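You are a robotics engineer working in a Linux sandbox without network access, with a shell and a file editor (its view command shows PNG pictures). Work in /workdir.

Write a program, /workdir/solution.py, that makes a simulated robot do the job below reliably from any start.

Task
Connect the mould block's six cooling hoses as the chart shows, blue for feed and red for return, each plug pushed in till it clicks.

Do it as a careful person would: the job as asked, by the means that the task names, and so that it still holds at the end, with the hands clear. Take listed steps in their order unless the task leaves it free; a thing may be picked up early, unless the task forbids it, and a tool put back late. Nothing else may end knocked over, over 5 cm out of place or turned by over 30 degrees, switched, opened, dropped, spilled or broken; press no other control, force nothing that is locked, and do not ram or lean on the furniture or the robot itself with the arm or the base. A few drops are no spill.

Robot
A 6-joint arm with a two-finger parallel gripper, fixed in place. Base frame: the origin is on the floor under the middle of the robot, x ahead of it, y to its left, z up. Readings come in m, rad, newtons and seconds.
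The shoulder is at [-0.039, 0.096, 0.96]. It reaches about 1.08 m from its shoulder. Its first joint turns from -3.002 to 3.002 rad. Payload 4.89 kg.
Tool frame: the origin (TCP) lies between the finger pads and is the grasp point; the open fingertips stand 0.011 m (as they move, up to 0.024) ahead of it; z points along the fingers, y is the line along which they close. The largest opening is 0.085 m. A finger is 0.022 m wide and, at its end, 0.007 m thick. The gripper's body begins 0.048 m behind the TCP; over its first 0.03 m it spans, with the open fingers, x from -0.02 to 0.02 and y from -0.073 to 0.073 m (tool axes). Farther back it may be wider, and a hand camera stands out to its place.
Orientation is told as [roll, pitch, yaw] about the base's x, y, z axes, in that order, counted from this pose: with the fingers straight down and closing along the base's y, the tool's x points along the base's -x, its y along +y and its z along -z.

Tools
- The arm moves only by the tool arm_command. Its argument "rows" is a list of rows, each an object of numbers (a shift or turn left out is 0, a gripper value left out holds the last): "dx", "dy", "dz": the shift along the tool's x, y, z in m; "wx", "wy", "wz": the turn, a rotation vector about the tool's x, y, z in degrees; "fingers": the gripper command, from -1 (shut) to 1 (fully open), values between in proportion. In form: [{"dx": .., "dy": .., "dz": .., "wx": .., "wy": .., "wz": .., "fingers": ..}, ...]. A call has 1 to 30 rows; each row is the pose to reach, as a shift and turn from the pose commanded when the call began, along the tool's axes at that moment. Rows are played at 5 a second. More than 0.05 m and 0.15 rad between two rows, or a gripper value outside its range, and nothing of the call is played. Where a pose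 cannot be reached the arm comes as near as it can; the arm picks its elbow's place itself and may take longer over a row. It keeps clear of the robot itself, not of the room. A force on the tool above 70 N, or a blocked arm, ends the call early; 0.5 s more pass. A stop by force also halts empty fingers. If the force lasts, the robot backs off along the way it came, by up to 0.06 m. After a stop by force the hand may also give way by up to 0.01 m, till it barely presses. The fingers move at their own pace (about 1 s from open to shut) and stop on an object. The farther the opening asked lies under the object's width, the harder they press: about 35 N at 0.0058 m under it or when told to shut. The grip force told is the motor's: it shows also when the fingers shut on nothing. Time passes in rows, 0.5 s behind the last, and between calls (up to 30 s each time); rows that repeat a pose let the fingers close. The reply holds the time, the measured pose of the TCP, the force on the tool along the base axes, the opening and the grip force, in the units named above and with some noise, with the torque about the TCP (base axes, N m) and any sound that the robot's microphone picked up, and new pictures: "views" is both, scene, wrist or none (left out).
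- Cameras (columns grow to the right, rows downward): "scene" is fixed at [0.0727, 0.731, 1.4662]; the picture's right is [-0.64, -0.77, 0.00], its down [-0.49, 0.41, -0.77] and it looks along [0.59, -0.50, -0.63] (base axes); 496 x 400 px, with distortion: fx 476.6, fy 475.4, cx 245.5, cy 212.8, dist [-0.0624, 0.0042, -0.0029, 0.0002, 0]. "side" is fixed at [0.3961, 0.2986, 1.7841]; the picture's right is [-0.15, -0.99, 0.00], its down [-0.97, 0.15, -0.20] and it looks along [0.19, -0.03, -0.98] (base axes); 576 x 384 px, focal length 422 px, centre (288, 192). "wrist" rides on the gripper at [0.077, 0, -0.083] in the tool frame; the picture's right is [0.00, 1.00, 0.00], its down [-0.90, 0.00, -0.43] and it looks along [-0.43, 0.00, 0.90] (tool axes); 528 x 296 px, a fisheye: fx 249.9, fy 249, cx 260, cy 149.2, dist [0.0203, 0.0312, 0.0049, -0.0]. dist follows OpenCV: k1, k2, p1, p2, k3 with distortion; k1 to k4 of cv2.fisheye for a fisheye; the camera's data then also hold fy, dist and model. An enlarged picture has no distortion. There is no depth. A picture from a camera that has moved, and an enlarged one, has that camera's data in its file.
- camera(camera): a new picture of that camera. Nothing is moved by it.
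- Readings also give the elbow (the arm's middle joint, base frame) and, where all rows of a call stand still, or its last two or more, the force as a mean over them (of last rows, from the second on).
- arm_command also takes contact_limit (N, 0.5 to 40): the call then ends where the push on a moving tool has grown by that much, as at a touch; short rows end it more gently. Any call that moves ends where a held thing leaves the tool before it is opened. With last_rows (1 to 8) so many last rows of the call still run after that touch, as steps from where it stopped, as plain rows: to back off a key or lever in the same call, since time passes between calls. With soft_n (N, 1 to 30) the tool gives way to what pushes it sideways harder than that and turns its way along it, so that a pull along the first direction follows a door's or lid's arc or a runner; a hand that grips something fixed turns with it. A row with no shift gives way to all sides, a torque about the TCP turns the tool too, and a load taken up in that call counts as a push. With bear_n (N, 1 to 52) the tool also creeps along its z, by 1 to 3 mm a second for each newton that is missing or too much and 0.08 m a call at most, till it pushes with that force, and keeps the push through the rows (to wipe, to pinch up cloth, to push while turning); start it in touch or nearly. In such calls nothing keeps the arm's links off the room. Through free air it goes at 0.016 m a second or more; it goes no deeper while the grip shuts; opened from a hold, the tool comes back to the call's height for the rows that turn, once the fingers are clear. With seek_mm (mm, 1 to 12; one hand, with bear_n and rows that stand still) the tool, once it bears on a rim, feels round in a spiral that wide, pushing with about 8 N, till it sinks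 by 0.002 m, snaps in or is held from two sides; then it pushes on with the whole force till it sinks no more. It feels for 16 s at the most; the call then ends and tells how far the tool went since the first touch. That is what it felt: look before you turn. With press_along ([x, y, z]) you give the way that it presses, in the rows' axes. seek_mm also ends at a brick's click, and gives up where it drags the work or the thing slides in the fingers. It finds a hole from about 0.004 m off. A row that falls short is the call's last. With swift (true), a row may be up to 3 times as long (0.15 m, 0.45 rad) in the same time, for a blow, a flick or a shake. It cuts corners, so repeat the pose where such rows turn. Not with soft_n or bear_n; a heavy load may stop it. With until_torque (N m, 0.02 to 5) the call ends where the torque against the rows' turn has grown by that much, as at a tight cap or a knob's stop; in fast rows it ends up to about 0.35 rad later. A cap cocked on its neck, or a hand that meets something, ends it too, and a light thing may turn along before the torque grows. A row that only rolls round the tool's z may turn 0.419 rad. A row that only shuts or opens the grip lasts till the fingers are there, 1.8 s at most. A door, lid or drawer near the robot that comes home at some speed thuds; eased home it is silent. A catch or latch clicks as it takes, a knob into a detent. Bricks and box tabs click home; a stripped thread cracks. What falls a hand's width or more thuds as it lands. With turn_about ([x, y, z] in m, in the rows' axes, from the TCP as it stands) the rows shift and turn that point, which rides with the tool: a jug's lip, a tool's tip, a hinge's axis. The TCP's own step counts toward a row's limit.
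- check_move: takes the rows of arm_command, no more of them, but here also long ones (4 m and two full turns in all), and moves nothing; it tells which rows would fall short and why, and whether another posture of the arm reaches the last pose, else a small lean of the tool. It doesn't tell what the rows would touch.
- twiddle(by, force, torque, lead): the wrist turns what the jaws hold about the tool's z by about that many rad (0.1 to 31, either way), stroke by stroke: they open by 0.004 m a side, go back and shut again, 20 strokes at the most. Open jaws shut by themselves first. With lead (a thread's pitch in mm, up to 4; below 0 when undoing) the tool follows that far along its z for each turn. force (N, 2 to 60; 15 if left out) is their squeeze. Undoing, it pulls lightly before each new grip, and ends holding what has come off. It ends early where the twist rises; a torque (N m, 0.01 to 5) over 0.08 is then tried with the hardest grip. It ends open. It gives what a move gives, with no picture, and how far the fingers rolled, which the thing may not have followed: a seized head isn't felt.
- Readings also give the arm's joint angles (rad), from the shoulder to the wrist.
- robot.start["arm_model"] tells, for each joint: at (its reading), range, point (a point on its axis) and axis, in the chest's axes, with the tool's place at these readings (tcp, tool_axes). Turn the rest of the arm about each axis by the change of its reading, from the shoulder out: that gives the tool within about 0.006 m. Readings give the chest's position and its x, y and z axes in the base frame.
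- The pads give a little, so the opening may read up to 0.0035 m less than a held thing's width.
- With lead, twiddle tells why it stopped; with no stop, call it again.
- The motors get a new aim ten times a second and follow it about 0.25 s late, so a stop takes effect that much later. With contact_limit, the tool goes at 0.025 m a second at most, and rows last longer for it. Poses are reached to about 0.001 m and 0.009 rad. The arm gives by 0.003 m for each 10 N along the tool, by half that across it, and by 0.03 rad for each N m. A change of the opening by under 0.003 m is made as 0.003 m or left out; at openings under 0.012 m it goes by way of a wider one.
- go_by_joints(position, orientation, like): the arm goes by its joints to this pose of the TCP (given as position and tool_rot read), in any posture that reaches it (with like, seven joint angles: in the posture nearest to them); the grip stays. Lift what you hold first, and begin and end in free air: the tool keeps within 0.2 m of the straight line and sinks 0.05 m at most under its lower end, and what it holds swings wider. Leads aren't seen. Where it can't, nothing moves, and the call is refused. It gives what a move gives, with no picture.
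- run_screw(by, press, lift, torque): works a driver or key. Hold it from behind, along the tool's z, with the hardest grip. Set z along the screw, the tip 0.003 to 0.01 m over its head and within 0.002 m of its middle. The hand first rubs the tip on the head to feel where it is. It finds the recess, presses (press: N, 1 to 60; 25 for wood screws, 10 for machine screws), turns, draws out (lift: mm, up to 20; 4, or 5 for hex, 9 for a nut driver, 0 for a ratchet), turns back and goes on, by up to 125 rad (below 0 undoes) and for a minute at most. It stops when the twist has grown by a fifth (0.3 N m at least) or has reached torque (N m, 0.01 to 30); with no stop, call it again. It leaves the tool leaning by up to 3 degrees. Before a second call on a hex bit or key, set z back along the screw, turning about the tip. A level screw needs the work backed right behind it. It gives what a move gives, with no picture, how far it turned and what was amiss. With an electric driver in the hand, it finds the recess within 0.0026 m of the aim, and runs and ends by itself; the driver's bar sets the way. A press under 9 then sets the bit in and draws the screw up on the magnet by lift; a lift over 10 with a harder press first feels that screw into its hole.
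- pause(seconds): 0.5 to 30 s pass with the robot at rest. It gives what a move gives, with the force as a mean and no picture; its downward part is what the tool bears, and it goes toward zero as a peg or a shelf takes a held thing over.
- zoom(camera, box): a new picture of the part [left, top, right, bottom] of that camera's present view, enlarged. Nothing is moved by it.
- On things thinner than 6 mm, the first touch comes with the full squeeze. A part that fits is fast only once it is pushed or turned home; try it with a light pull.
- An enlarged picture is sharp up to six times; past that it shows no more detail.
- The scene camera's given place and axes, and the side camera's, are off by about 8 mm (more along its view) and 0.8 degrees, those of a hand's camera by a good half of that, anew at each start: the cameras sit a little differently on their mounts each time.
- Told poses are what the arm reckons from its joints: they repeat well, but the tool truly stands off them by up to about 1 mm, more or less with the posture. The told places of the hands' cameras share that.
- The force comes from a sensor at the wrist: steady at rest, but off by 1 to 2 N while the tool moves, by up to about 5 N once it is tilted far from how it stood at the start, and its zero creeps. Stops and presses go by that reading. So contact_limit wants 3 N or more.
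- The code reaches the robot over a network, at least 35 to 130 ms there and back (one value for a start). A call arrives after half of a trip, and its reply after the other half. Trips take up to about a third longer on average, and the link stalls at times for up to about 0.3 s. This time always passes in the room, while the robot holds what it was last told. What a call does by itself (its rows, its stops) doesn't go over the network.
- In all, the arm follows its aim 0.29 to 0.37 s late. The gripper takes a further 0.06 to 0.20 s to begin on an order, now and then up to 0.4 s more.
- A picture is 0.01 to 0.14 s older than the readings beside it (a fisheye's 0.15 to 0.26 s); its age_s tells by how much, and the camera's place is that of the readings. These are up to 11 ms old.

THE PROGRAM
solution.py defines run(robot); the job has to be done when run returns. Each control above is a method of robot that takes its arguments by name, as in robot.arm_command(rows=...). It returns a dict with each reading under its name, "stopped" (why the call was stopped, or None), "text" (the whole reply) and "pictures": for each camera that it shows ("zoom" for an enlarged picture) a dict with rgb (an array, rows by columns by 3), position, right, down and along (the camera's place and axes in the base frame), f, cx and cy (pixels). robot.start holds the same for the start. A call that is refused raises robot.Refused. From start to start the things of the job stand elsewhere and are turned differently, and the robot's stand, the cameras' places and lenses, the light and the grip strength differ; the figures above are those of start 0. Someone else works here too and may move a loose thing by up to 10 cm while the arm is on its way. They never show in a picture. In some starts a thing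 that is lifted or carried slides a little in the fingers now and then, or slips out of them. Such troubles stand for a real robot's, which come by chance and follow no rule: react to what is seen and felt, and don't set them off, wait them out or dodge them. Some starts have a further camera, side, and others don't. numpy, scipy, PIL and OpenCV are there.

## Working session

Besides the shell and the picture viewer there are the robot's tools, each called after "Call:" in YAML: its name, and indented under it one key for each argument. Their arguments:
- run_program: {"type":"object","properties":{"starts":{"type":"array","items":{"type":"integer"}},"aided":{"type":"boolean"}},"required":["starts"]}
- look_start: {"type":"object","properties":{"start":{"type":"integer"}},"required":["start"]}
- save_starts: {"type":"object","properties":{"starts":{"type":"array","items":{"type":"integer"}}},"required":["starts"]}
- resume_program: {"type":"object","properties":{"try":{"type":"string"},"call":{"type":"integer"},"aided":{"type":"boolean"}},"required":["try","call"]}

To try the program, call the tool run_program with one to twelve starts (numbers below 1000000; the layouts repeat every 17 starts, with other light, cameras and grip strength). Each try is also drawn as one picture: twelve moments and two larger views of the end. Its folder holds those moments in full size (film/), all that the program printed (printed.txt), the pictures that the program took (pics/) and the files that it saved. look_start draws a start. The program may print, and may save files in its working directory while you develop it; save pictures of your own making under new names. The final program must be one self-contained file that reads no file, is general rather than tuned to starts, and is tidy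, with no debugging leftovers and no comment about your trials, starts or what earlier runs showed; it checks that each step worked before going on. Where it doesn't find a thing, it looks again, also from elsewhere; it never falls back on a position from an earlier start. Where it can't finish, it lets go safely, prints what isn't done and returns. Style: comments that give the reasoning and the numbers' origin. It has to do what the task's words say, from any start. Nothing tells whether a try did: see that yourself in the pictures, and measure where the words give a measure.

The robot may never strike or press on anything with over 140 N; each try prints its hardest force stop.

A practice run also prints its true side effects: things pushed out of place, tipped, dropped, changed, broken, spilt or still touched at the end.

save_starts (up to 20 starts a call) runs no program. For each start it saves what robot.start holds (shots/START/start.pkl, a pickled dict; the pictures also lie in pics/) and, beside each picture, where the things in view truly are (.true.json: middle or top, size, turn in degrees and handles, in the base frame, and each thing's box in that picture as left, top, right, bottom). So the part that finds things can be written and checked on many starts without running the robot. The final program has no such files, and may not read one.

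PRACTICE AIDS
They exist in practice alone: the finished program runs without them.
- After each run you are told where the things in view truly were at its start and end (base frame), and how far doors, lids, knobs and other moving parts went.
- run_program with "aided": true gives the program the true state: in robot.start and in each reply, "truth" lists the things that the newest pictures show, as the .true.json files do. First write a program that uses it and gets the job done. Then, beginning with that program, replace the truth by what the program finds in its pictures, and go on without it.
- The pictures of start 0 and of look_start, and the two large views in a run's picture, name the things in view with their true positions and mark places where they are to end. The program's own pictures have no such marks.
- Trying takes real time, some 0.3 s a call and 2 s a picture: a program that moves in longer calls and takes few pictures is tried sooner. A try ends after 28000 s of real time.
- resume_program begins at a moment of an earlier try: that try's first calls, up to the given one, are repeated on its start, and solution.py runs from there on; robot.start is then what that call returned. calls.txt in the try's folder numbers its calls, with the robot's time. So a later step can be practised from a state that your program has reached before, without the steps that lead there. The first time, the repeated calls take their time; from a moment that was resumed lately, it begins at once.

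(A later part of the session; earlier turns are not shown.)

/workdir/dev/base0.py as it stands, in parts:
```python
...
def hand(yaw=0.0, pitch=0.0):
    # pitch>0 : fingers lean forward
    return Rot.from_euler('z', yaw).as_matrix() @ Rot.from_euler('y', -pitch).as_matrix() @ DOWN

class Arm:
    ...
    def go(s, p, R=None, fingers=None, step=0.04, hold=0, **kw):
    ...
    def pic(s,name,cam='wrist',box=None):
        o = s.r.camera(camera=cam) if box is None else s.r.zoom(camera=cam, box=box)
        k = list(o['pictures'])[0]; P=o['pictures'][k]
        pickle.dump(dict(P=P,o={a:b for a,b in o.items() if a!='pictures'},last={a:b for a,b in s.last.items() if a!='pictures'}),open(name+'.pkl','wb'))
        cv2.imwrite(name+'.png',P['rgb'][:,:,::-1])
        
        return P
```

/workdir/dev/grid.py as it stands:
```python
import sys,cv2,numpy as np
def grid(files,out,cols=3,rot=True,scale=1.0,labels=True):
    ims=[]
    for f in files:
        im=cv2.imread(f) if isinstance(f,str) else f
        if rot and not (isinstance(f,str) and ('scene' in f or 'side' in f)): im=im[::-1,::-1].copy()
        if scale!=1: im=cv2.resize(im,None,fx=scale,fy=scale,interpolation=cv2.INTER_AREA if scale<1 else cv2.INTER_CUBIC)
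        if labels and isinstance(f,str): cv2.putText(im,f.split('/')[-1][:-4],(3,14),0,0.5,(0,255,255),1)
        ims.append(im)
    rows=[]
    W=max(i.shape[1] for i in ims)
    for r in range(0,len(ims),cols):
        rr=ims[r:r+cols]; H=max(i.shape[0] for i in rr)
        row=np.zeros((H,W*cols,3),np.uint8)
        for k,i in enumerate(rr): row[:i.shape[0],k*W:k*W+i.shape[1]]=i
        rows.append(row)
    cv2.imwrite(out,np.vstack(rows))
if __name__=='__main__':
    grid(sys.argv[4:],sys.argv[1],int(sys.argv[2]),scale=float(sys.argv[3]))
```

```bash
cd /workdir; cat > dev/e6.py <<'EOF'
def fo(w): return w/0.0852*2-1
def show(o):
    for t in o.get('truth',[])[:9]:
        print('   ',t['name'],t['centre'],t.get('yaw'),t.get('tilt'),t.get('corners'))
def run(robot):
    a=Arm(robot)
    off=np.array([0,0,0.018]); pitch=0.26
    H=np.array([0.7559,0.4698,0.7878]); n=np.array([1,0,0.]); R0=hand(0,pitch)
    a.p=np.array([0.7153,0.4694,0.8052]); a.R=R0
    p0=a.p.copy()
    box=[60,120,360,400]
    for k,d in enumerate([[-0.04,0,0.06],[-0.04,0,0.14],[-0.04,0,0.22],[-0.04,0,0.30],[-0.04,0,0.0],[-0.04,0.1,0.0],[-0.04,0,0]]):
        a.go(p0+d,hold=2,step=0.03); a.pic('scene_%d'%k,'scene',box); show(robot.camera(camera='side'))
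    a.go(p0,hold=1)
    a.go(p0+[0.017,0,0],hold=2,step=0.004)
    a.go(a.p,fingers=fo(0.026),hold=1)
    a.go(p0+[0.015-0.027,0,0.0],hand(0,0.05),hold=1)
    a.pic('loose',box=[200,120,320,240]); show(robot.camera(camera='wrist'))
    a.go(a.p,fingers=fo(0.0125),hold=1)
    a.pic('shoulder',box=[200,120,320,240])
    for k in range(10):
        a.go(a.p+[0.003,0,0],hold=2)
        if a.last['ft_force'][0]<-33: break
    a.pic('shoulder2',box=[200,120,320,240]); show(robot.camera(camera='wrist'))
EOF
cat dev/base0.py dev/e6.py > solution.py
```

```text
(no output)
```

Call:
resume_program:
  try: "runs/004_start0"
  call: 12
  aided: true

```text
start 0: the program ran to its end; ended at 48 s after 38 calls; force stops 0; side effects: cw blue hose1 a is still touched; picture: runs/007_start0/film.png
truly, at the start (base frame, m): blue hose middle [0.558, 0.585, 0.745]; blue hose plug middle [0.662, 0.564, 0.748], turned 65.0 degrees; blue hose plug middle [0.641, 0.519, 0.748], turned 65.0 degrees; blue hose middle [0.575, 0.426, 0.745]; blue hose plug middle [0.682, 0.426, 0.748], turned 77.0 degrees; blue hose plug middle [0.67, 0.377, 0.748], turned 77.0 degrees; blue hose middle [0.564, 0.278, 0.745]; blue hose plug middle [0.657, 0.33, 0.748], turned 106.0 degrees; blue hose plug middle [0.671, 0.282, 0.748], turned 106.0 degrees; red hose middle [0.586, 0.205, 0.747]; red hose plug middle [0.688, 0.232, 0.748], turned 91.0 degrees; red hose plug middle [0.69, 0.182, 0.749], turned 91.0 degrees; red hose middle [0.581, 0.143, 0.748]; red hose plug middle [0.675, 0.102, 0.749], turned 54.0 degrees; red hose plug middle [0.661, 0.076, 0.748], turned 63.0 degrees; red hose middle [0.595, -0.042, 0.745]
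truly, at the end (base frame, m): blue hose middle [0.558, 0.585, 0.745]; blue hose plug middle [0.662, 0.564, 0.748], turned 65.0 degrees; blue hose plug middle [0.641, 0.519, 0.748], turned 65.0 degrees; blue hose middle [0.633, 0.452, 0.757]; blue hose plug middle [0.741, 0.47, 0.786], turned 89.0 degrees; blue hose plug middle [0.731, 0.418, 0.748], turned 88.0 degrees; blue hose middle [0.564, 0.278, 0.745]; blue hose plug middle [0.657, 0.33, 0.748], turned 106.0 degrees; blue hose plug middle [0.671, 0.282, 0.748], turned 106.0 degrees; red hose middle [0.586, 0.205, 0.747]; red hose plug middle [0.688, 0.232, 0.748], turned 91.0 degrees; red hose plug middle [0.69, 0.182, 0.749], turned 91.0 degrees; red hose middle [0.581, 0.143, 0.748]; red hose plug middle [0.675, 0.102, 0.749], turned 54.0 degrees; red hose plug middle [0.661, 0.076, 0.748], turned 63.0 degrees; red hose middle [0.595, -0.042, 0.745]
: [0.02, -0.04, 0.01] | width: 0.0123 | finger_force: 0.0
GO [0.7063 0.4694 0.8052] | t: 39.5 | position: [0.7058, 0.4693, 0.8052] | tool_rot: [0.002, -0.05, 0.004] | ft_force: [-0.6, -0.9, -0.7] | mean force: [-0.53, -0.74, -0.65] | ft_torque: [0.14, -0.09, 0.01] | width: 0.0123 | finger_force: 0.1
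GO [0.7093 0.4694 0.8052] | t: 40.8 | position: [0.7094, 0.4692, 0.8056] | tool_rot: [0.002, -0.05, 0.004] | ft_force: [-0.1, -0.6, -0.6] | mean force: [-0.03, -0.59, -0.63] | ft_torque: [0.07, -0.03, 0.02] | width: 0.0123 | finger_force: 0.0
GO [0.7123 0.4694 0.8052] | t: 42.2 | position: [0.7113, 0.4692, 0.8053] | tool_rot: [0.002, -0.047, 0.004] | ft_force: [-4.6, -1.1, -0.4] | mean force: [-3.99, -1.1, -0.68] | ft_torque: [0.11, 0.04, 0.02] | width: 0.0123 | finger_force: 0.0
GO [0.7153 0.4694 0.8052] | t: 43.5 | position: [0.7115, 0.4694, 0.8052] | tool_rot: [0.002, -0.042, 0.003] | ft_force: [-11.1, -1.6, 1.0] | mean force: [-10.81, -1.78, 0.99] | ft_torque: [0.14, 0.12, 0.01] | width: 0.0123 | finger_force: 0.5
GO [0.7183 0.4694 0.8052] | t: 44.9 | position: [0.7117, 0.4695, 0.8052] | tool_rot: [-0.002, -0.033, 0.003] | ft_force: [-18.3, -2.6, 1.8] | mean force: [-18.09, -2.92, 1.74] | ft_torque: [0.08, 0.24, -0.02] | width: 0.0123 | finger_force: 0.1
GO [0.7213 0.4694 0.8052] | t: 46.2 | position: [0.7119, 0.4699, 0.8052] | tool_rot: [-0.002, -0.024, 0.003] | ft_force: [-28.3, -3.3, 3.0] | mean force: [-28.05, -3.76, 2.95] | ft_torque: [0.05, 0.47, -0.05] | width: 0.0123 | finger_force: 0.0
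GO [0.7243 0.4694 0.8052] | t: 47.6 | position: [0.7123, 0.47, 0.8053] | tool_rot: [-0.002, -0.017, 0.003] | ft_force: [-34.5, -3.6, 3.8] | mean force: [-34.32, -3.61, 3.62] | ft_torque: [0.09, 0.57, -0.06] | width: 0.0123 | finger_force: 0.1
    blue hose [0.558, 0.585, 0.745] None None [[0.491, 0.602, 0.743], [0.619, 0.529, 0.748], [0.64, 0.575, 0.748], [0.508, 0.631, 0.744]]
    blue hose plug [0.662, 0.564, 0.748] 65.0 90 None
    blue hose plug [0.641, 0.519, 0.748] 65.0 90 None
    blue hose [0.633, 0.452, 0.757] None None [[0.57, 0.444, 0.747], [0.707, 0.419, 0.748], [0.716, 0.47, 0.785], [0.575, 0.482, 0.757]]
    blue hose plug [0.741, 0.47, 0.786] 89.0 94 None
    blue hose plug [0.731, 0.418, 0.748] 88.0 90 None
    blue hose [0.564, 0.278, 0.745] None None [[0.497, 0.281, 0.744], [0.503, 0.247, 0.743], [0.648, 0.276, 0.748], [0.634, 0.324, 0.748]]
    blue hose plug [0.657, 0.33, 0.748] 106.0 90 None
    blue hose plug [0.671, 0.282, 0.748] 106.0 90 None
```

```bash
cd /workdir; R=runs/007_start0; cut -c1-290 $R/printed.txt | sed -e 's/| ft_force: [^|]*//; s/| finger_force: [0-9.]*//; s/| ft_torque[^|]*//; s/None//g' | awk '/^GO/{print;n=0;next}{n++; if(n>=4&&n<=6)print}'; python3 dev/grid.py view/g.png 4 0.8 $R/scene_?.png $R/loose.png $R/shoulder.png $R/shoulder2.png 
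```

```text
GO [0.6753 0.4694 0.8652] | t: 16.9 | position: [0.6751, 0.4696, 0.8654] | tool_rot: [0.002, -0.258, 0.002] | mean force: [0.02, -0.65, -0.7] | width: 0.0168 
    blue hose [0.576, 0.447, 0.804]   [[0.511, 0.447, 0.797], [0.645, 0.397, 0.758], [0.66, 0.47, 0.847], [0.519, 0.476, 0.814]]
    blue hose plug [0.684, 0.47, 0.848] 90.0 90 
    blue hose plug [0.667, 0.391, 0.751] 64.0 73 
GO [0.6753 0.4694 0.9452] | t: 18.8 | position: [0.6749, 0.4692, 0.9455] | tool_rot: [0.002, -0.258, 0.002] | mean force: [0.16, -0.34, -0.49] | width: 0.0168 
    blue hose [0.566, 0.453, 0.874]   [[0.508, 0.448, 0.876], [0.607, 0.416, 0.78], [0.659, 0.469, 0.928], [0.511, 0.474, 0.897]]
    blue hose plug [0.683, 0.469, 0.928] 90.0 90 
    blue hose plug [0.622, 0.412, 0.762] 44.0 40 
GO [0.6753 0.4694 1.0252] | t: 20.7 | position: [0.6751, 0.4695, 1.0253] | tool_rot: [0.002, -0.258, 0.002] | mean force: [0.56, -0.57, -1.07] | width: 0.0168 
    blue hose [0.563, 0.462, 0.933]   [[0.51, 0.463, 0.932], [0.659, 0.469, 1.007], [0.659, 0.469, 1.007], [0.516, 0.483, 0.958]]
    blue hose plug [0.683, 0.469, 1.008] 90.0 90 
    blue hose plug [0.588, 0.429, 0.79] 20.0 20 
GO [0.6753 0.4694 1.1052] | t: 22.6 | position: [0.6747, 0.4691, 1.105] | tool_rot: [0.002, -0.258, 0.002] | mean force: [0.33, -0.83, -0.96] | width: 0.0168 
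    blue hose [0.564, 0.462, 1.012]   [[0.511, 0.463, 1.01], [0.659, 0.469, 1.087], [0.659, 0.469, 1.087], [0.516, 0.483, 1.037]]
    blue hose plug [0.683, 0.469, 1.087] 90.0 90 
    blue hose plug [0.591, 0.427, 0.871] 19.0 22 
GO [0.6753 0.4694 0.8052] | t: 25.8 | position: [0.6758, 0.469, 0.8053] | tool_rot: [0.002, -0.258, 0.002] | mean force: [0.32, -0.28, -0.78] | width: 0.0168 
    blue hose [0.581, 0.447, 0.759]   [[0.514, 0.441, 0.747], [0.658, 0.408, 0.749], [0.66, 0.469, 0.787], [0.519, 0.473, 0.757]]
    blue hose plug [0.684, 0.469, 0.788] 90.0 90 
    blue hose plug [0.682, 0.405, 0.749] 82.0 90 
GO [0.6753 0.5694 0.8052] | t: 27.9 | position: [0.675, 0.5693, 0.8053] | tool_rot: [0.002, -0.258, 0.003] | mean force: [0.74, -0.43, -0.55] | width: 0.0168 
    blue hose [0.575, 0.536, 0.758]   [[0.514, 0.531, 0.744], [0.639, 0.465, 0.749], [0.66, 0.569, 0.787], [0.519, 0.57, 0.754]]
    blue hose plug [0.684, 0.569, 0.788] 90.0 90 
    blue hose plug [0.66, 0.454, 0.749] 62.0 90 
GO [0.6753 0.4694 0.8052] | t: 30.0 | position: [0.675, 0.4689, 0.8056] | tool_rot: [0.002, -0.258, 0.002] | mean force: [-0.21, -0.63, -0.57] | width: 0.0168 
    blue hose [0.583, 0.449, 0.759]   [[0.519, 0.467, 0.758], [0.517, 0.435, 0.747], [0.664, 0.434, 0.749], [0.66, 0.469, 0.788]]
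    blue hose plug [0.684, 0.469, 0.788] 90.0 90 
    blue hose plug [0.688, 0.436, 0.749] 96.0 90 
GO [0.7153 0.4694 0.8052] | t: 31.4 | position: [0.7153, 0.4688, 0.8048] | tool_rot: [0.002, -0.258, 0.002] | width: 0.0168 
GO [0.7323 0.4694 0.8052] | t: 33.6 | position: [0.7315, 0.4701, 0.8055] | tool_rot: [0.003, -0.256, 0.004] | mean force: [-3.66, 0.48, -0.12] | width: 0.0168 
GO [0.7323 0.4694 0.8052] | t: 35.0 | position: [0.7321, 0.4694, 0.8053] | tool_rot: [-0.004, -0.263, 0.005] | mean force: [-0.44, -0.24, -0.42] | width: 0.0256 
GO [0.7033 0.4694 0.8052] | t: 36.4 | position: [0.7031, 0.4692, 0.8056] | tool_rot: [0.002, -0.05, 0.004] | width: 0.0256 
    blue hose [0.633, 0.452, 0.758]   [[0.569, 0.443, 0.747], [0.707, 0.419, 0.748], [0.716, 0.47, 0.786], [0.574, 0.481, 0.758]]
    blue hose plug [0.74, 0.47, 0.787] 91.0 93 
    blue hose plug [0.731, 0.418, 0.748] 88.0 90 
GO [0.7033 0.4694 0.8052] | t: 38.0 | position: [0.7032, 0.4692, 0.8056] | tool_rot: [0.002, -0.05, 0.004] | mean force: [-0.15, -0.06, -0.65] | width: 0.0123 
GO [0.7063 0.4694 0.8052] | t: 39.5 | position: [0.7058, 0.4693, 0.8052] | tool_rot: [0.002, -0.05, 0.004] | mean force: [-0.53, -0.74, -0.65] | width: 0.0123 
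GO [0.7093 0.4694 0.8052] | t: 40.8 | position: [0.7094, 0.4692, 0.8056] | tool_rot: [0.002, -0.05, 0.004] | mean force: [-0.03, -0.59, -0.63] | width: 0.0123 
GO [0.7123 0.4694 0.8052] | t: 42.2 | position: [0.7113, 0.4692, 0.8053] | tool_rot: [0.002, -0.047, 0.004] | mean force: [-3.99, -1.1, -0.68] | width: 0.0123 
GO [0.7153 0.4694 0.8052] | t: 43.5 | position: [0.7115, 0.4694, 0.8052] | tool_rot: [0.002, -0.042, 0.003] | mean force: [-10.81, -1.78, 0.99] | width: 0.0123 
GO [0.7183 0.4694 0.8052] | t: 44.9 | position: [0.7117, 0.4695, 0.8052] | tool_rot: [-0.002, -0.033, 0.003] | mean force: [-18.09, -2.92, 1.74] | width: 0.0123 
GO [0.7213 0.4694 0.8052] | t: 46.2 | position: [0.7119, 0.4699, 0.8052] | tool_rot: [-0.002, -0.024, 0.003] | mean force: [-28.05, -3.76, 2.95] | width: 0.0123 
GO [0.7243 0.4694 0.8052] | t: 47.6 | position: [0.7123, 0.47, 0.8053] | tool_rot: [-0.002, -0.017, 0.003] | mean force: [-34.32, -3.61, 3.62] | width: 0.0123 
    blue hose [0.633, 0.452, 0.757]   [[0.57, 0.444, 0.747], [0.707, 0.419, 0.748], [0.716, 0.47, 0.785], [0.575, 0.482, 0.757]]
    blue hose plug [0.741, 0.47, 0.786] 89.0 94 
    blue hose plug [0.731, 0.418, 0.748] 88.0 90 
```

View /workdir/view/g.png

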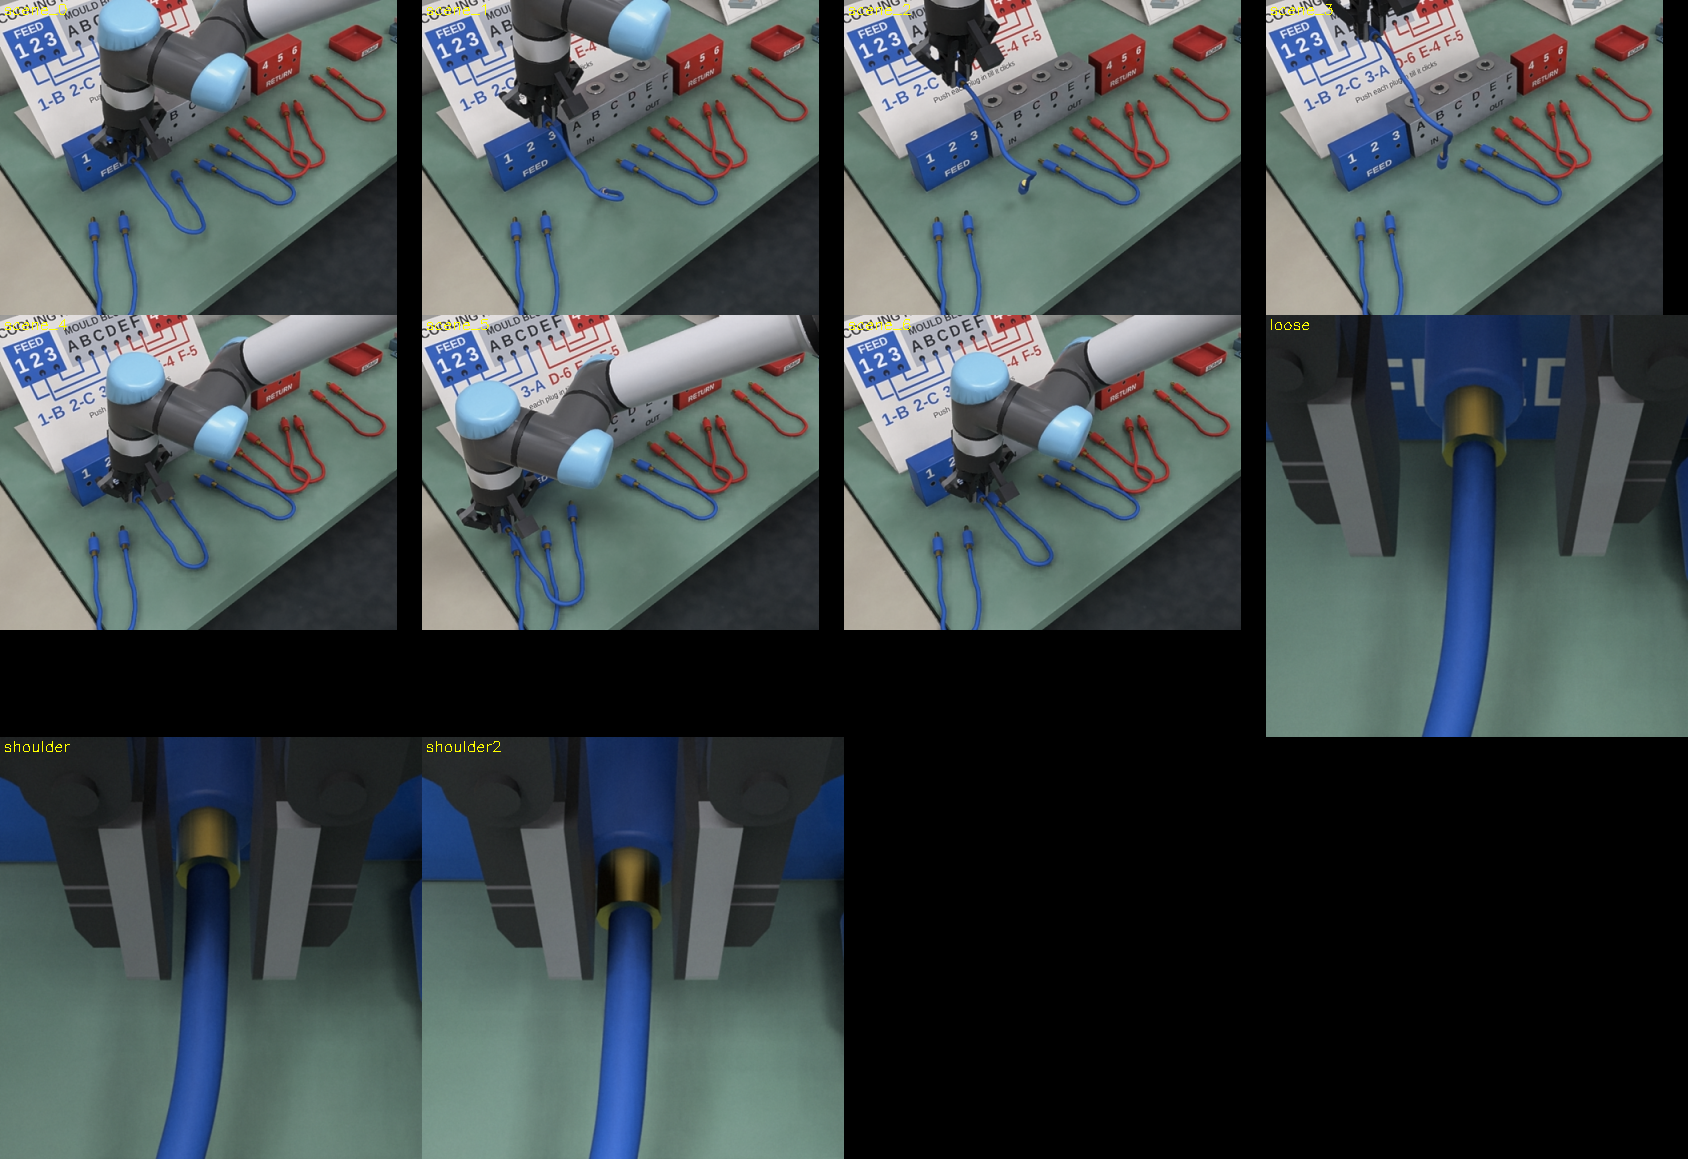

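```bash
cd /workdir; tail -4 runs/007_start0/calls.txt; cat > dev/e7.py <<'EOF'
def fo(w): return w/0.0852*2-1
def show(o):
    for t in o.get('truth',[]):
        if 'blue hose plug'==t['name'] and t['centre'][2]>0.77: print('   ',t['centre'],t['yaw'],t['tilt'],t['foot_top_z'])
def run(robot):
    a=Arm(robot)
    a.p=np.array([0.7243,0.4694,0.8052]); a.R=hand(0,0.05)
    for k in range(4):
        o=a.go(a.p+[0,0,0.001],hold=2)
        if 'snap' in o['text']: break
    show(robot.camera(camera='wrist'))
    # ferrule grip: pull out, lift
    a.go([0.7155,0.4697,0.8052],hand(0,0.02),hold=1)
    a.go(a.p,fingers=-1,hold=1)
    a.go(a.p+[-0.03,0,0],step=0.008,hold=1); show(robot.camera(camera='wrist'))
    a.go(a.p+[-0.02,0,0.08],hold=1); show(robot.camera(camera='wrist'))
    a.pic('ferrule',box=[200,120,320,240])
    a.go(a.p+[0,0,0.16],hold=1); show(robot.camera(camera='wrist'))
    a.go([0.66,0.4697,0.77],hold=1); show(robot.camera(camera='wrist'))
    a.go(a.p,fingers=fo(0.028),hold=1)
    a.go(a.p+[0,0,0.1])
    # hand profile
    C=robot.camera(camera='scene')['pictures']['scene']
    tgt=np.array([0.52,0.42,1.12])
    v=C['position']-tgt; v/=np.linalg.norm(v)
    yaw=math.atan2(-v[1],-v[0]); 
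    for nm,R in [('front',hand(yaw,-0.5)),('flank',hand(yaw+math.pi/2,0)@Rot.from_euler('x',0.0).as_matrix())]:
        a.go(tgt,R,hold=2)
        q=np.array([C['right'],C['down'],C['along']])@(tgt+R@[0,0,-0.06]-C['position']); u=q[:2]/q[2]*C['f']+[C['cx'],C['cy']]
        print(u)
        a.pic('scene_'+nm,'scene',[int(max(0,u[0]-130)),int(max(0,u[1]-104)),int(min(496,u[0]+130)),int(min(400,u[1]+104))])
EOF
cat dev/base0.py dev/e7.py > solution.py
```

```text
47 46.2 s arm_command
48 47.6 s arm_command
49 47.6 s zoom
50 47.7 s camera
```

Call:
resume_program:
  try: "runs/007_start0"
  call: 48
  aided: true

```text
start 0: the program ran to its end; ended at 72 s after 22 calls; force stops 0; side effects: none; picture: runs/008_start0/film.png
truly, at the start (base frame, m): blue hose middle [0.558, 0.585, 0.745]; blue hose plug middle [0.662, 0.564, 0.748], turned 65.0 degrees; blue hose plug middle [0.641, 0.519, 0.748], turned 65.0 degrees; blue hose middle [0.575, 0.426, 0.745]; blue hose plug middle [0.682, 0.426, 0.748], turned 77.0 degrees; blue hose plug middle [0.67, 0.377, 0.748], turned 77.0 degrees; blue hose middle [0.564, 0.278, 0.745]; blue hose plug middle [0.657, 0.33, 0.748], turned 106.0 degrees; blue hose plug middle [0.671, 0.282, 0.748], turned 106.0 degrees; red hose middle [0.586, 0.205, 0.747]; red hose plug middle [0.688, 0.232, 0.748], turned 91.0 degrees; red hose plug middle [0.69, 0.182, 0.749], turned 91.0 degrees; red hose middle [0.581, 0.143, 0.748]; red hose plug middle [0.675, 0.102, 0.749], turned 54.0 degrees; red hose plug middle [0.661, 0.076, 0.748], turned 63.0 degrees; red hose middle [0.595, -0.042, 0.745]
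truly, at the end (base frame, m): blue hose middle [0.558, 0.585, 0.745]; blue hose plug middle [0.662, 0.564, 0.748], turned 65.0 degrees; blue hose plug middle [0.641, 0.519, 0.748], turned 65.0 degrees; blue hose middle [0.588, 0.441, 0.745]; blue hose plug middle [0.692, 0.469, 0.749], turned 90.0 degrees; blue hose plug middle [0.69, 0.399, 0.749], turned 81.0 degrees; blue hose middle [0.564, 0.278, 0.745]; blue hose plug middle [0.657, 0.33, 0.748], turned 106.0 degrees; blue hose plug middle [0.671, 0.282, 0.748], turned 106.0 degrees; red hose middle [0.586, 0.205, 0.747]; red hose plug middle [0.688, 0.232, 0.748], turned 91.0 degrees; red hose plug middle [0.69, 0.182, 0.749], turned 91.0 degrees; red hose middle [0.581, 0.143, 0.748]; red hose plug middle [0.675, 0.102, 0.749], turned 54.0 degrees; red hose plug middle [0.661, 0.076, 0.748], turned 63.0 degrees; red hose middle [0.595, -0.042, 0.745]
.747, 0.47, 0.788] 90.0 90 [0.779, 0.797]
GO [0.7155 0.4697 0.8052] | t: 52.8 | position: [0.7158, 0.4693, 0.8055] | tool_rot: [-0.002, -0.021, 0.003] | ft_force: [-0.2, -0.4, -0.1] | ft_torque: [0.04, -0.03, 0.01] | width: 0.0123 | finger_force: 0.1
GO [0.7155 0.4697 0.8052] | t: 54.4 | position: [0.7154, 0.4698, 0.8056] | tool_rot: [0.0, -0.021, 0.003] | ft_force: [-0.7, 0.5, 0.0] | mean force: [-0.18, 0.07, 0.06] | ft_torque: [0.1, -0.02, 0.02] | width: 0.0104 | finger_force: 34.8
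GO [0.6855 0.4697 0.8052] | t: 56.1 | position: [0.6853, 0.4693, 0.8056] | tool_rot: [-0.002, -0.023, 0.004] | ft_force: [0.1, -0.1, 0.2] | ft_torque: [0.02, -0.01, 0.0] | width: 0.0104 | finger_force: 34.4 | heard: pop
    [0.717, 0.469, 0.788] 91.0 90 [0.779, 0.797]
GO [0.6655 0.4697 0.8852] | t: 57.7 | position: [0.665, 0.4693, 0.8853] | tool_rot: [-0.002, -0.021, 0.003] | ft_force: [0.1, -0.5, -1.5] | ft_torque: [0.07, -0.02, -0.01] | width: 0.0104 | finger_force: 35.0
    [0.697, 0.47, 0.868] 91.0 90 [0.859, 0.877]
GO [0.6655 0.4697 1.0452] | t: 59.6 | position: [0.6652, 0.4689, 1.0454] | tool_rot: [0.0, -0.022, 0.003] | ft_force: [0.1, -0.1, -1.2] | ft_torque: [0.0, -0.03, 0.0] | width: 0.0104 | finger_force: 35.0
    [0.697, 0.469, 1.028] 91.0 90 [1.019, 1.037]
    [0.629, 0.417, 0.821] 29.0 29 [0.792, 0.849]
GO [0.66   0.4697 0.77  ] | t: 62.0 | position: [0.6594, 0.4696, 0.7702] | tool_rot: [-0.002, -0.021, 0.004] | ft_force: [0.5, -1.0, 0.1] | ft_torque: [0.14, 0.05, 0.02] | width: 0.0104 | finger_force: 35.1
GO [0.66   0.4697 0.77  ] | t: 63.8 | position: [0.6595, 0.4696, 0.7702] | tool_rot: [-0.002, -0.021, 0.004] | ft_force: [0.2, -0.9, 0.1] | mean force: [0.24, -0.84, 0.32] | ft_torque: [0.13, 0.03, 0.01] | width: 0.0276 | finger_force: 0.0
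GO [0.66   0.4697 0.87  ] | t: 65.2 | position: [0.6593, 0.4694, 0.8706] | tool_rot: [0.0, -0.023, 0.004] | ft_force: [-0.2, -0.4, -0.7] | ft_torque: [0.04, -0.03, -0.02] | width: 0.0276 | finger_force: 0.0
GO [0.52 0.42 1.12] | t: 68.0 | position: [0.5194, 0.4192, 1.1202] | tool_rot: [0.002, 0.497, -0.606] | ft_force: [-0.5, 0.9, -0.5] | mean force: [-1.61, 0.16, -0.18] | ft_torque: [-0.16, -0.03, 0.04] | width: 0.0276 | finger_force: 0.1
[207.40026999 109.97188477]
GO [0.52 0.42 1.12] | t: 72.0 | position: [0.5193, 0.4195, 1.1203] | tool_rot: [-0.002, -0.002, 0.963] | ft_force: [0.0, -0.5, -0.3] | mean force: [0.26, -0.45, -0.25] | ft_torque: [0.04, -0.01, 0.0] | width: 0.0276 | finger_force: 0.0
[207.69685519 115.29426128]
```

```bash
cd /workdir; R=runs/008_start0; cut -c1-290 $R/printed.txt | sed -e 's/| ft_force: [^|]*//; s/| ft_torque[^|]*//; s/None//g' ; python3 dev/grid.py view/g.png 3 1.2 $R/ferrule.png $R/scene_f*.png 
```

```text
GO [0.7243 0.4694 0.8062] | t: 48.9 | position: [0.7125, 0.4698, 0.8051] | tool_rot: [-0.001, -0.019, 0.004] | mean force: [-34.07, -3.33, 3.77] | width: 0.0123 | finger_force: 0.1
GO [0.7243 0.4694 0.8072] | t: 50.2 | position: [0.7141, 0.47, 0.8058] | tool_rot: [-0.001, -0.021, 0.004] | mean force: [-31.03, -2.69, 2.43] | width: 0.0123 | finger_force: 0.1
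GO [0.7243 0.4694 0.8082] | t: 51.6 | position: [0.7184, 0.4695, 0.8076] | tool_rot: [0.0, -0.033, 0.003] | mean force: [-18.59, -1.69, 0.2] | width: 0.0123 | finger_force: 0.3 | heard: snap
    [0.747, 0.47, 0.788] 90.0 90 [0.779, 0.797]
GO [0.7155 0.4697 0.8052] | t: 52.8 | position: [0.7158, 0.4693, 0.8055] | tool_rot: [-0.002, -0.021, 0.003] | width: 0.0123 | finger_force: 0.1
GO [0.7155 0.4697 0.8052] | t: 54.4 | position: [0.7154, 0.4698, 0.8056] | tool_rot: [0.0, -0.021, 0.003] | mean force: [-0.18, 0.07, 0.06] | width: 0.0104 | finger_force: 34.8
GO [0.6855 0.4697 0.8052] | t: 56.1 | position: [0.6853, 0.4693, 0.8056] | tool_rot: [-0.002, -0.023, 0.004] | width: 0.0104 | finger_force: 34.4 | heard: pop
    [0.717, 0.469, 0.788] 91.0 90 [0.779, 0.797]
GO [0.6655 0.4697 0.8852] | t: 57.7 | position: [0.665, 0.4693, 0.8853] | tool_rot: [-0.002, -0.021, 0.003] | width: 0.0104 | finger_force: 35.0
    [0.697, 0.47, 0.868] 91.0 90 [0.859, 0.877]
GO [0.6655 0.4697 1.0452] | t: 59.6 | position: [0.6652, 0.4689, 1.0454] | tool_rot: [0.0, -0.022, 0.003] | width: 0.0104 | finger_force: 35.0
    [0.697, 0.469, 1.028] 91.0 90 [1.019, 1.037]
    [0.629, 0.417, 0.821] 29.0 29 [0.792, 0.849]
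GO [0.66   0.4697 0.77  ] | t: 62.0 | position: [0.6594, 0.4696, 0.7702] | tool_rot: [-0.002, -0.021, 0.004] | width: 0.0104 | finger_force: 35.1
GO [0.66   0.4697 0.77  ] | t: 63.8 | position: [0.6595, 0.4696, 0.7702] | tool_rot: [-0.002, -0.021, 0.004] | mean force: [0.24, -0.84, 0.32] | width: 0.0276 | finger_force: 0.0
GO [0.66   0.4697 0.87  ] | t: 65.2 | position: [0.6593, 0.4694, 0.8706] | tool_rot: [0.0, -0.023, 0.004] | width: 0.0276 | finger_force: 0.0
GO [0.52 0.42 1.12] | t: 68.0 | position: [0.5194, 0.4192, 1.1202] | tool_rot: [0.002, 0.497, -0.606] | mean force: [-1.61, 0.16, -0.18] | width: 0.0276 | finger_force: 0.1
[207.40026999 109.97188477]
GO [0.52 0.42 1.12] | t: 72.0 | position: [0.5193, 0.4195, 1.1203] | tool_rot: [-0.002, -0.002, 0.963] | mean force: [0.26, -0.45, -0.25] | width: 0.0276 | finger_force: 0.0
[207.69685519 115.29426128]
```

View /workdir/view/g.png

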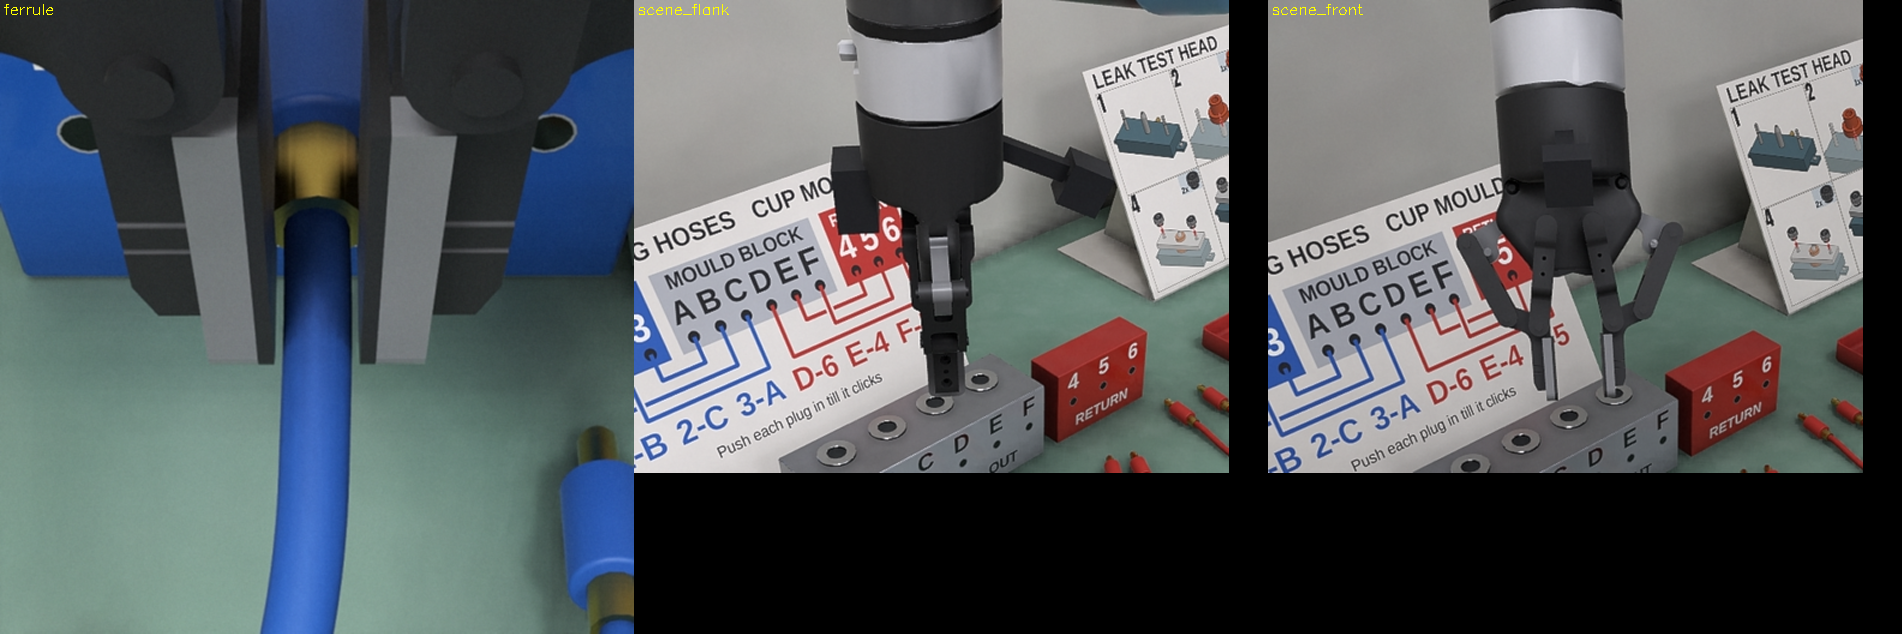

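```bash
cd /workdir; mkdir -p src; cat > src/a_head.py <<'EOF'
import itertools
import math

import cv2
import numpy as np
from scipy import ndimage
from scipy.optimize import least_squares
from scipy.spatial import cKDTree
from scipy.spatial.transform import Rotation

# Sizes of the parts (m), measured by triangulation with the hand camera.
PITCH = 0.045                    # between neighbouring sockets of one part
SOCKET_HEIGHT = 0.048            # socket axis over the bench
BORE = 0.009                     # the dark mouth of a socket
PART_HEIGHT = 0.086              # block and manifolds alike
PARTS = {                        # sockets from left to right, colour, half width, depth
    "feed": ("123", "blue", 0.066, 0.042),
    "block": ("ABCDEF", "grey", 0.135, 0.085),
    "return": ("456", "red", 0.066, 0.042),
}
ROW_SPAN = 0.43                  # from the middle of one manifold to that of the other
BENCH_GUESS = 0.74               # an ordinary bench; only the first looks are aimed by it

# A plug, along its axis from the middle of its coloured sleeve (+ toward the brass nose).
SLEEVE_R, SLEEVE_HALF = 0.0085, 0.013
NOSE_R, NOSE_TIP = 0.004, 0.029
FERRULE_R, FERRULE_END = 0.0053, -0.023
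HOSE_R, HOSE_LENGTH = 0.004, 0.32

UP = np.array([0.0, 0.0, 1.0])


class Failed(Exception):
    """The job can't be carried on."""


def unit(v):
    v = np.asarray(v, float)
    return v / (np.linalg.norm(v, axis=-1, keepdims=True) + 1e-12)


def level(heading):
    return np.array([math.cos(heading), math.sin(heading), 0.0])


def left_of(direction):
    return unit(np.cross(UP, direction))


def heading_of(direction):
    return math.atan2(direction[1], direction[0])


def wrap(angle):
    return (angle + math.pi) % (2 * math.pi) - math.pi


def disc(radius):
    size = 2 * max(1, int(round(radius))) + 1
    return cv2.getStructuringElement(cv2.MORPH_ELLIPSE, (size, size))


def sample(image, uv, outside=0.0):
    """Bilinear look-up of an image at an array of (column, row) points."""
    uv = np.asarray(uv)
    return ndimage.map_coordinates(image, [uv[..., 1], uv[..., 0]], order=1, cval=outside)


# ---------------------------------------------------------------- pictures

class View:
    """A picture with its camera. trim (shift, rotation vector) corrects the camera's mount."""

    def __init__(self, picture, trim=np.zeros(6)):
        self.picture = picture
        self.rgb = np.asarray(picture["rgb"])
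        u, _, vt = np.linalg.svd(np.array([picture[k] for k in ("right", "down", "along")], float))
        self.axes = Rotation.from_rotvec(trim[3:]).as_matrix() @ u @ vt
        self.origin = np.asarray(picture["position"], float) - trim[:3] @ self.axes
        self.f = float(picture["f"])
        self.focal = np.array([self.f, picture.get("fy", self.f)], float)
        self.centre = np.array([picture["cx"], picture["cy"]], float)
        self.model = picture.get("model") if picture.get("dist") is not None else None
        self.size = np.array(self.rgb.shape[1::-1])
        self._tints = {}

    def project(self, points):
        q = (np.asarray(points) - self.origin) @ self.axes.T
        xy = q[..., :2] / np.maximum(q[..., 2:], 1e-4)
        if self.model:
            k = self.picture["dist"]
            r = np.linalg.norm(xy, axis=-1, keepdims=True) + 1e-9
            if self.model == "fisheye":
                t = np.arctan(r)
                xy = xy / r * t * (1 + k[0] * t**2 + k[1] * t**4 + k[2] * t**6 + k[3] * t**8)
            else:                            # the tangential terms are under a pixel
                xy = xy * (1 + k[0] * r**2 + k[1] * r**4 + k[4] * r**6)
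        return xy * self.focal + self.centre

    def rays(self, uv):
        uv = np.asarray(uv, float)
        if self.model:
            lens = np.array([[self.focal[0], 0, self.centre[0]], [0, self.focal[1], self.centre[1]], [0, 0, 1]])
            undo = cv2.fisheye.undistortPoints if self.model == "fisheye" else cv2.undistortPoints
            xy = undo(uv.reshape(-1, 1, 2), lens, np.asarray(self.picture["dist"], float)).reshape(uv.shape)
        else:
            xy = (uv - self.centre) / self.focal
        return unit(np.concatenate([xy, np.ones_like(xy[..., :1])], -1) @ self.axes)

    def on_plane(self, uv, point, normal=UP):
        d = self.rays(uv)
        return self.origin + d * ((point - self.origin) @ normal / (d @ normal))[..., None]

    def on_level(self, uv, z):
        return self.on_plane(uv, z * UP)

    def pixels_per_metre(self, points):
        return self.f / ((np.asarray(points) - self.origin) @ self.axes[2])

    def shows(self, uv, margin=0):
        return np.all((uv >= margin) & (uv <= self.size - 1 - margin), axis=-1)

    def tint(self, colour):
        """How much each pixel has of a colour, 0 to 1, from ratios so that shade doesn't count."""
        if colour not in self._tints:
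            rgb = cv2.GaussianBlur(self.rgb.astype(np.float32), (0, 0), 0.7)
            r, g, b = np.moveaxis(rgb / (rgb.sum(2, keepdims=True) + 24), 2, 0)
            if colour == "blue":             # hose 0.25, bench -0.05, black fingers 0
                t = (b - g - 0.02) / 0.18
            elif colour == "red":            # hose 0.45, bench -0.1; brass has much more green than blue
                t = (r - g - 1.2 * np.maximum(g - b - 0.04, 0) - 0.02) / 0.32
            else:                            # brass: red and green both well over blue
                t = (np.minimum(g - b, 0.7 * (r - b)) - 0.03) / 0.10
            self._tints[colour] = np.clip(t, 0, 1).astype(np.float32)
        return self._tints[colour]
EOF
cat > src/b_rig.py <<'EOF'


# ---------------------------------------------------------------- block, manifolds and sockets

def manifold_pairs(view):
    """Likely places of the (feed, return) manifolds: thick blue and red patches ROW_SPAN apart."""
    z = BENCH_GUESS + 0.7 * PART_HEIGHT
    found = {}
    for colour in ("blue", "red"):
        mask = cv2.morphologyEx((view.tint(colour) > 0.6).astype(np.uint8), cv2.MORPH_CLOSE, disc(2))
        count, labels, stats, _ = cv2.connectedComponentsWithStats(cv2.morphologyEx(mask, cv2.MORPH_OPEN, disc(6)))
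        found[colour] = []
        for i in range(1, count):
            uv = np.argwhere(labels == i)[:, ::-1].mean(0)
            if view.rays(uv)[2] < -0.1:
                place = view.on_level(uv, z)
                area = stats[i, cv2.CC_STAT_AREA] / view.pixels_per_metre(place) ** 2
                if 0.003 < area < 0.025 and np.linalg.norm(place[:2]) < 1.25:
                    found[colour].append(place)
    pairs = []
    for feed, back in itertools.product(found["blue"], found["red"]):
        ahead = left_of(back - feed)         # the feed is on the left, seen from the front
        miss = abs(np.linalg.norm(back - feed) - ROW_SPAN)
        distance = ahead @ (feed + back) / 2
        if miss < 0.07 and ahead[0] > 0.7:   # the chart has such patches too, but stands behind
            pairs.append((miss + 0.5 * distance, feed, back))
    return [pair[1:] for pair in sorted(pairs, key=lambda pair: pair[0])]
EOF
cat > dev/t_coarse.py <<'EOF'
exec(open('src/a_head.py').read()+open('src/b_rig.py').read())
import pickle
np.set_printoptions(precision=3,suppress=True)
for s in range(17):
    d=pickle.load(open(f'shots/{s}/start.pkl','rb'))
    out=[]
    for c in ['scene','side','wrist']:
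        v=View(d['pictures'][c]); P=manifold_pairs(v)
        out.append(f"{c}:{len(P)} "+(f"{P[0][0][:2]}{P[0][1][:2]} {np.linalg.norm(P[0][0]-P[0][1]):.3f}" if P else ''))
    print(s,' | '.join(out))
# part sizes, start 0
trim=np.array([0.0004,-0.0025,0.0035,0.0015,-0.0045,-0.0034])
ims=[]
for n in ['v0','v2','v3','v4','v5']:
    v=View(pickle.load(open(f'runs/003_start0/{n}.pkl','rb'))['P'],trim); im=cv2.resize(v.rgb[:,:,::-1],None,fx=1.5,fy=1.5)
    for name,(a,b) in dict(feed=([0.7561,0.5145],[0.756,0.4245]),block=([0.7493,0.375],[0.7529,0.1505]),**{'return':([0.7551,0.0852],[0.755,-0.0043])}).items():
        a=np.r_[a,0.74];b=np.r_[b,0.74]; l=unit(a-b); n_=np.cross(l,UP); c=(a+b)/2; _,_,hw,dp=PARTS[name]
        C=np.array([c+l*hw*i+n_*dp*j+UP*PART_HEIGHT*k for i in(-1,1) for j in (0,1) for k in (0,1)])
        uv=(v.project(C)+0.5)*1.5-0.5
        for i,j in itertools.combinations(range(8),2):
            if bin(i^j).count('1')==1: cv2.line(im,tuple(np.int32(uv[i])),tuple(np.int32(uv[j])),(0,255,255),1)
    ims.append(im[330:])
import sys; sys.path.insert(0,'dev'); from grid import grid
grid(ims[:4],'view/g.png',2)
EOF
python3 dev/t_coarse.py
```

```text
0 scene:1 [0.75 0.48][0.762 0.057] 0.423 | side:1 [0.779 0.476][0.79  0.036] 0.439 | wrist:0 
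1 scene:1 [0.918 0.375][ 0.928 -0.081] 0.456 | side:1 [0.929 0.372][ 0.931 -0.066] 0.438 | wrist:1 [0.93 0.33][ 0.93  -0.037] 0.367
2 scene:1 [0.934 0.427][ 0.945 -0.022] 0.448 | side:1 [0.935 0.422][ 0.937 -0.01 ] 0.432 | wrist:1 [0.911 0.403][ 0.925 -0.013] 0.416
3 scene:1 [0.878 0.415][ 0.881 -0.053] 0.468 | side:1 [0.879 0.438][0.882 0.005] 0.432 | wrist:1 [0.863 0.413][ 0.863 -0.032] 0.446
4 scene:1 [0.881 0.467][0.881 0.018] 0.449 | side:1 [0.873 0.473][0.877 0.042] 0.431 | wrist:0 
5 scene:1 [0.802 0.398][ 0.798 -0.013] 0.411 | side:1 [0.839 0.377][ 0.852 -0.058] 0.435 | wrist:1 [0.822 0.362][ 0.822 -0.072] 0.434
6 scene:1 [0.763 0.57 ][0.766 0.131] 0.439 | side:1 [0.771 0.584][0.771 0.153] 0.431 | wrist:0 
7 scene:1 [0.811 0.576][0.817 0.146] 0.430 | side:1 [0.831 0.57 ][0.838 0.139] 0.430 | wrist:1 [0.782 0.563][0.795 0.156] 0.408
8 scene:1 [0.874 0.425][ 0.879 -0.023] 0.448 | side:2 [0.874 0.42 ][ 0.881 -0.007] 0.427 | wrist:0 
9 scene:1 [0.761 0.367][ 0.763 -0.061] 0.428 | side:1 [0.774 0.383][ 0.766 -0.081] 0.464 | wrist:1 [0.772 0.395][ 0.776 -0.086] 0.481
10 scene:1 [0.874 0.43 ][ 0.885 -0.018] 0.448 | side:2 [0.894 0.425][ 0.895 -0.003] 0.428 | wrist:0 
11 scene:1 [0.791 0.491][0.786 0.025] 0.466 | side:2 [1.123 0.451][0.831 0.084] 0.469 | wrist:0 
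12 scene:1 [0.821 0.469][0.826 0.011] 0.458 | side:1 [0.825 0.47 ][0.828 0.042] 0.428 | wrist:1 [0.817 0.47 ][0.82  0.045] 0.426
13 scene:1 [0.726 0.434][ 0.734 -0.026] 0.460 | side:2 [0.709 0.416][ 0.713 -0.019] 0.435 | wrist:0 
14 scene:1 [0.837 0.483][0.835 0.057] 0.426 | side:1 [0.833 0.491][0.828 0.021] 0.470 | wrist:1 [0.82  0.462][0.822 0.011] 0.452
15 scene:1 [0.831 0.57 ][0.842 0.117] 0.453 | side:1 [0.808 0.55 ][0.812 0.111] 0.439 | wrist:1 [0.833 0.586][0.83  0.146] 0.440
16 scene:1 [0.767 0.572][0.773 0.144] 0.428 | side:1 [0.762 0.595][0.768 0.183] 0.411 | wrist:1 [0.757 0.541][0.754 0.147] 0.394
```

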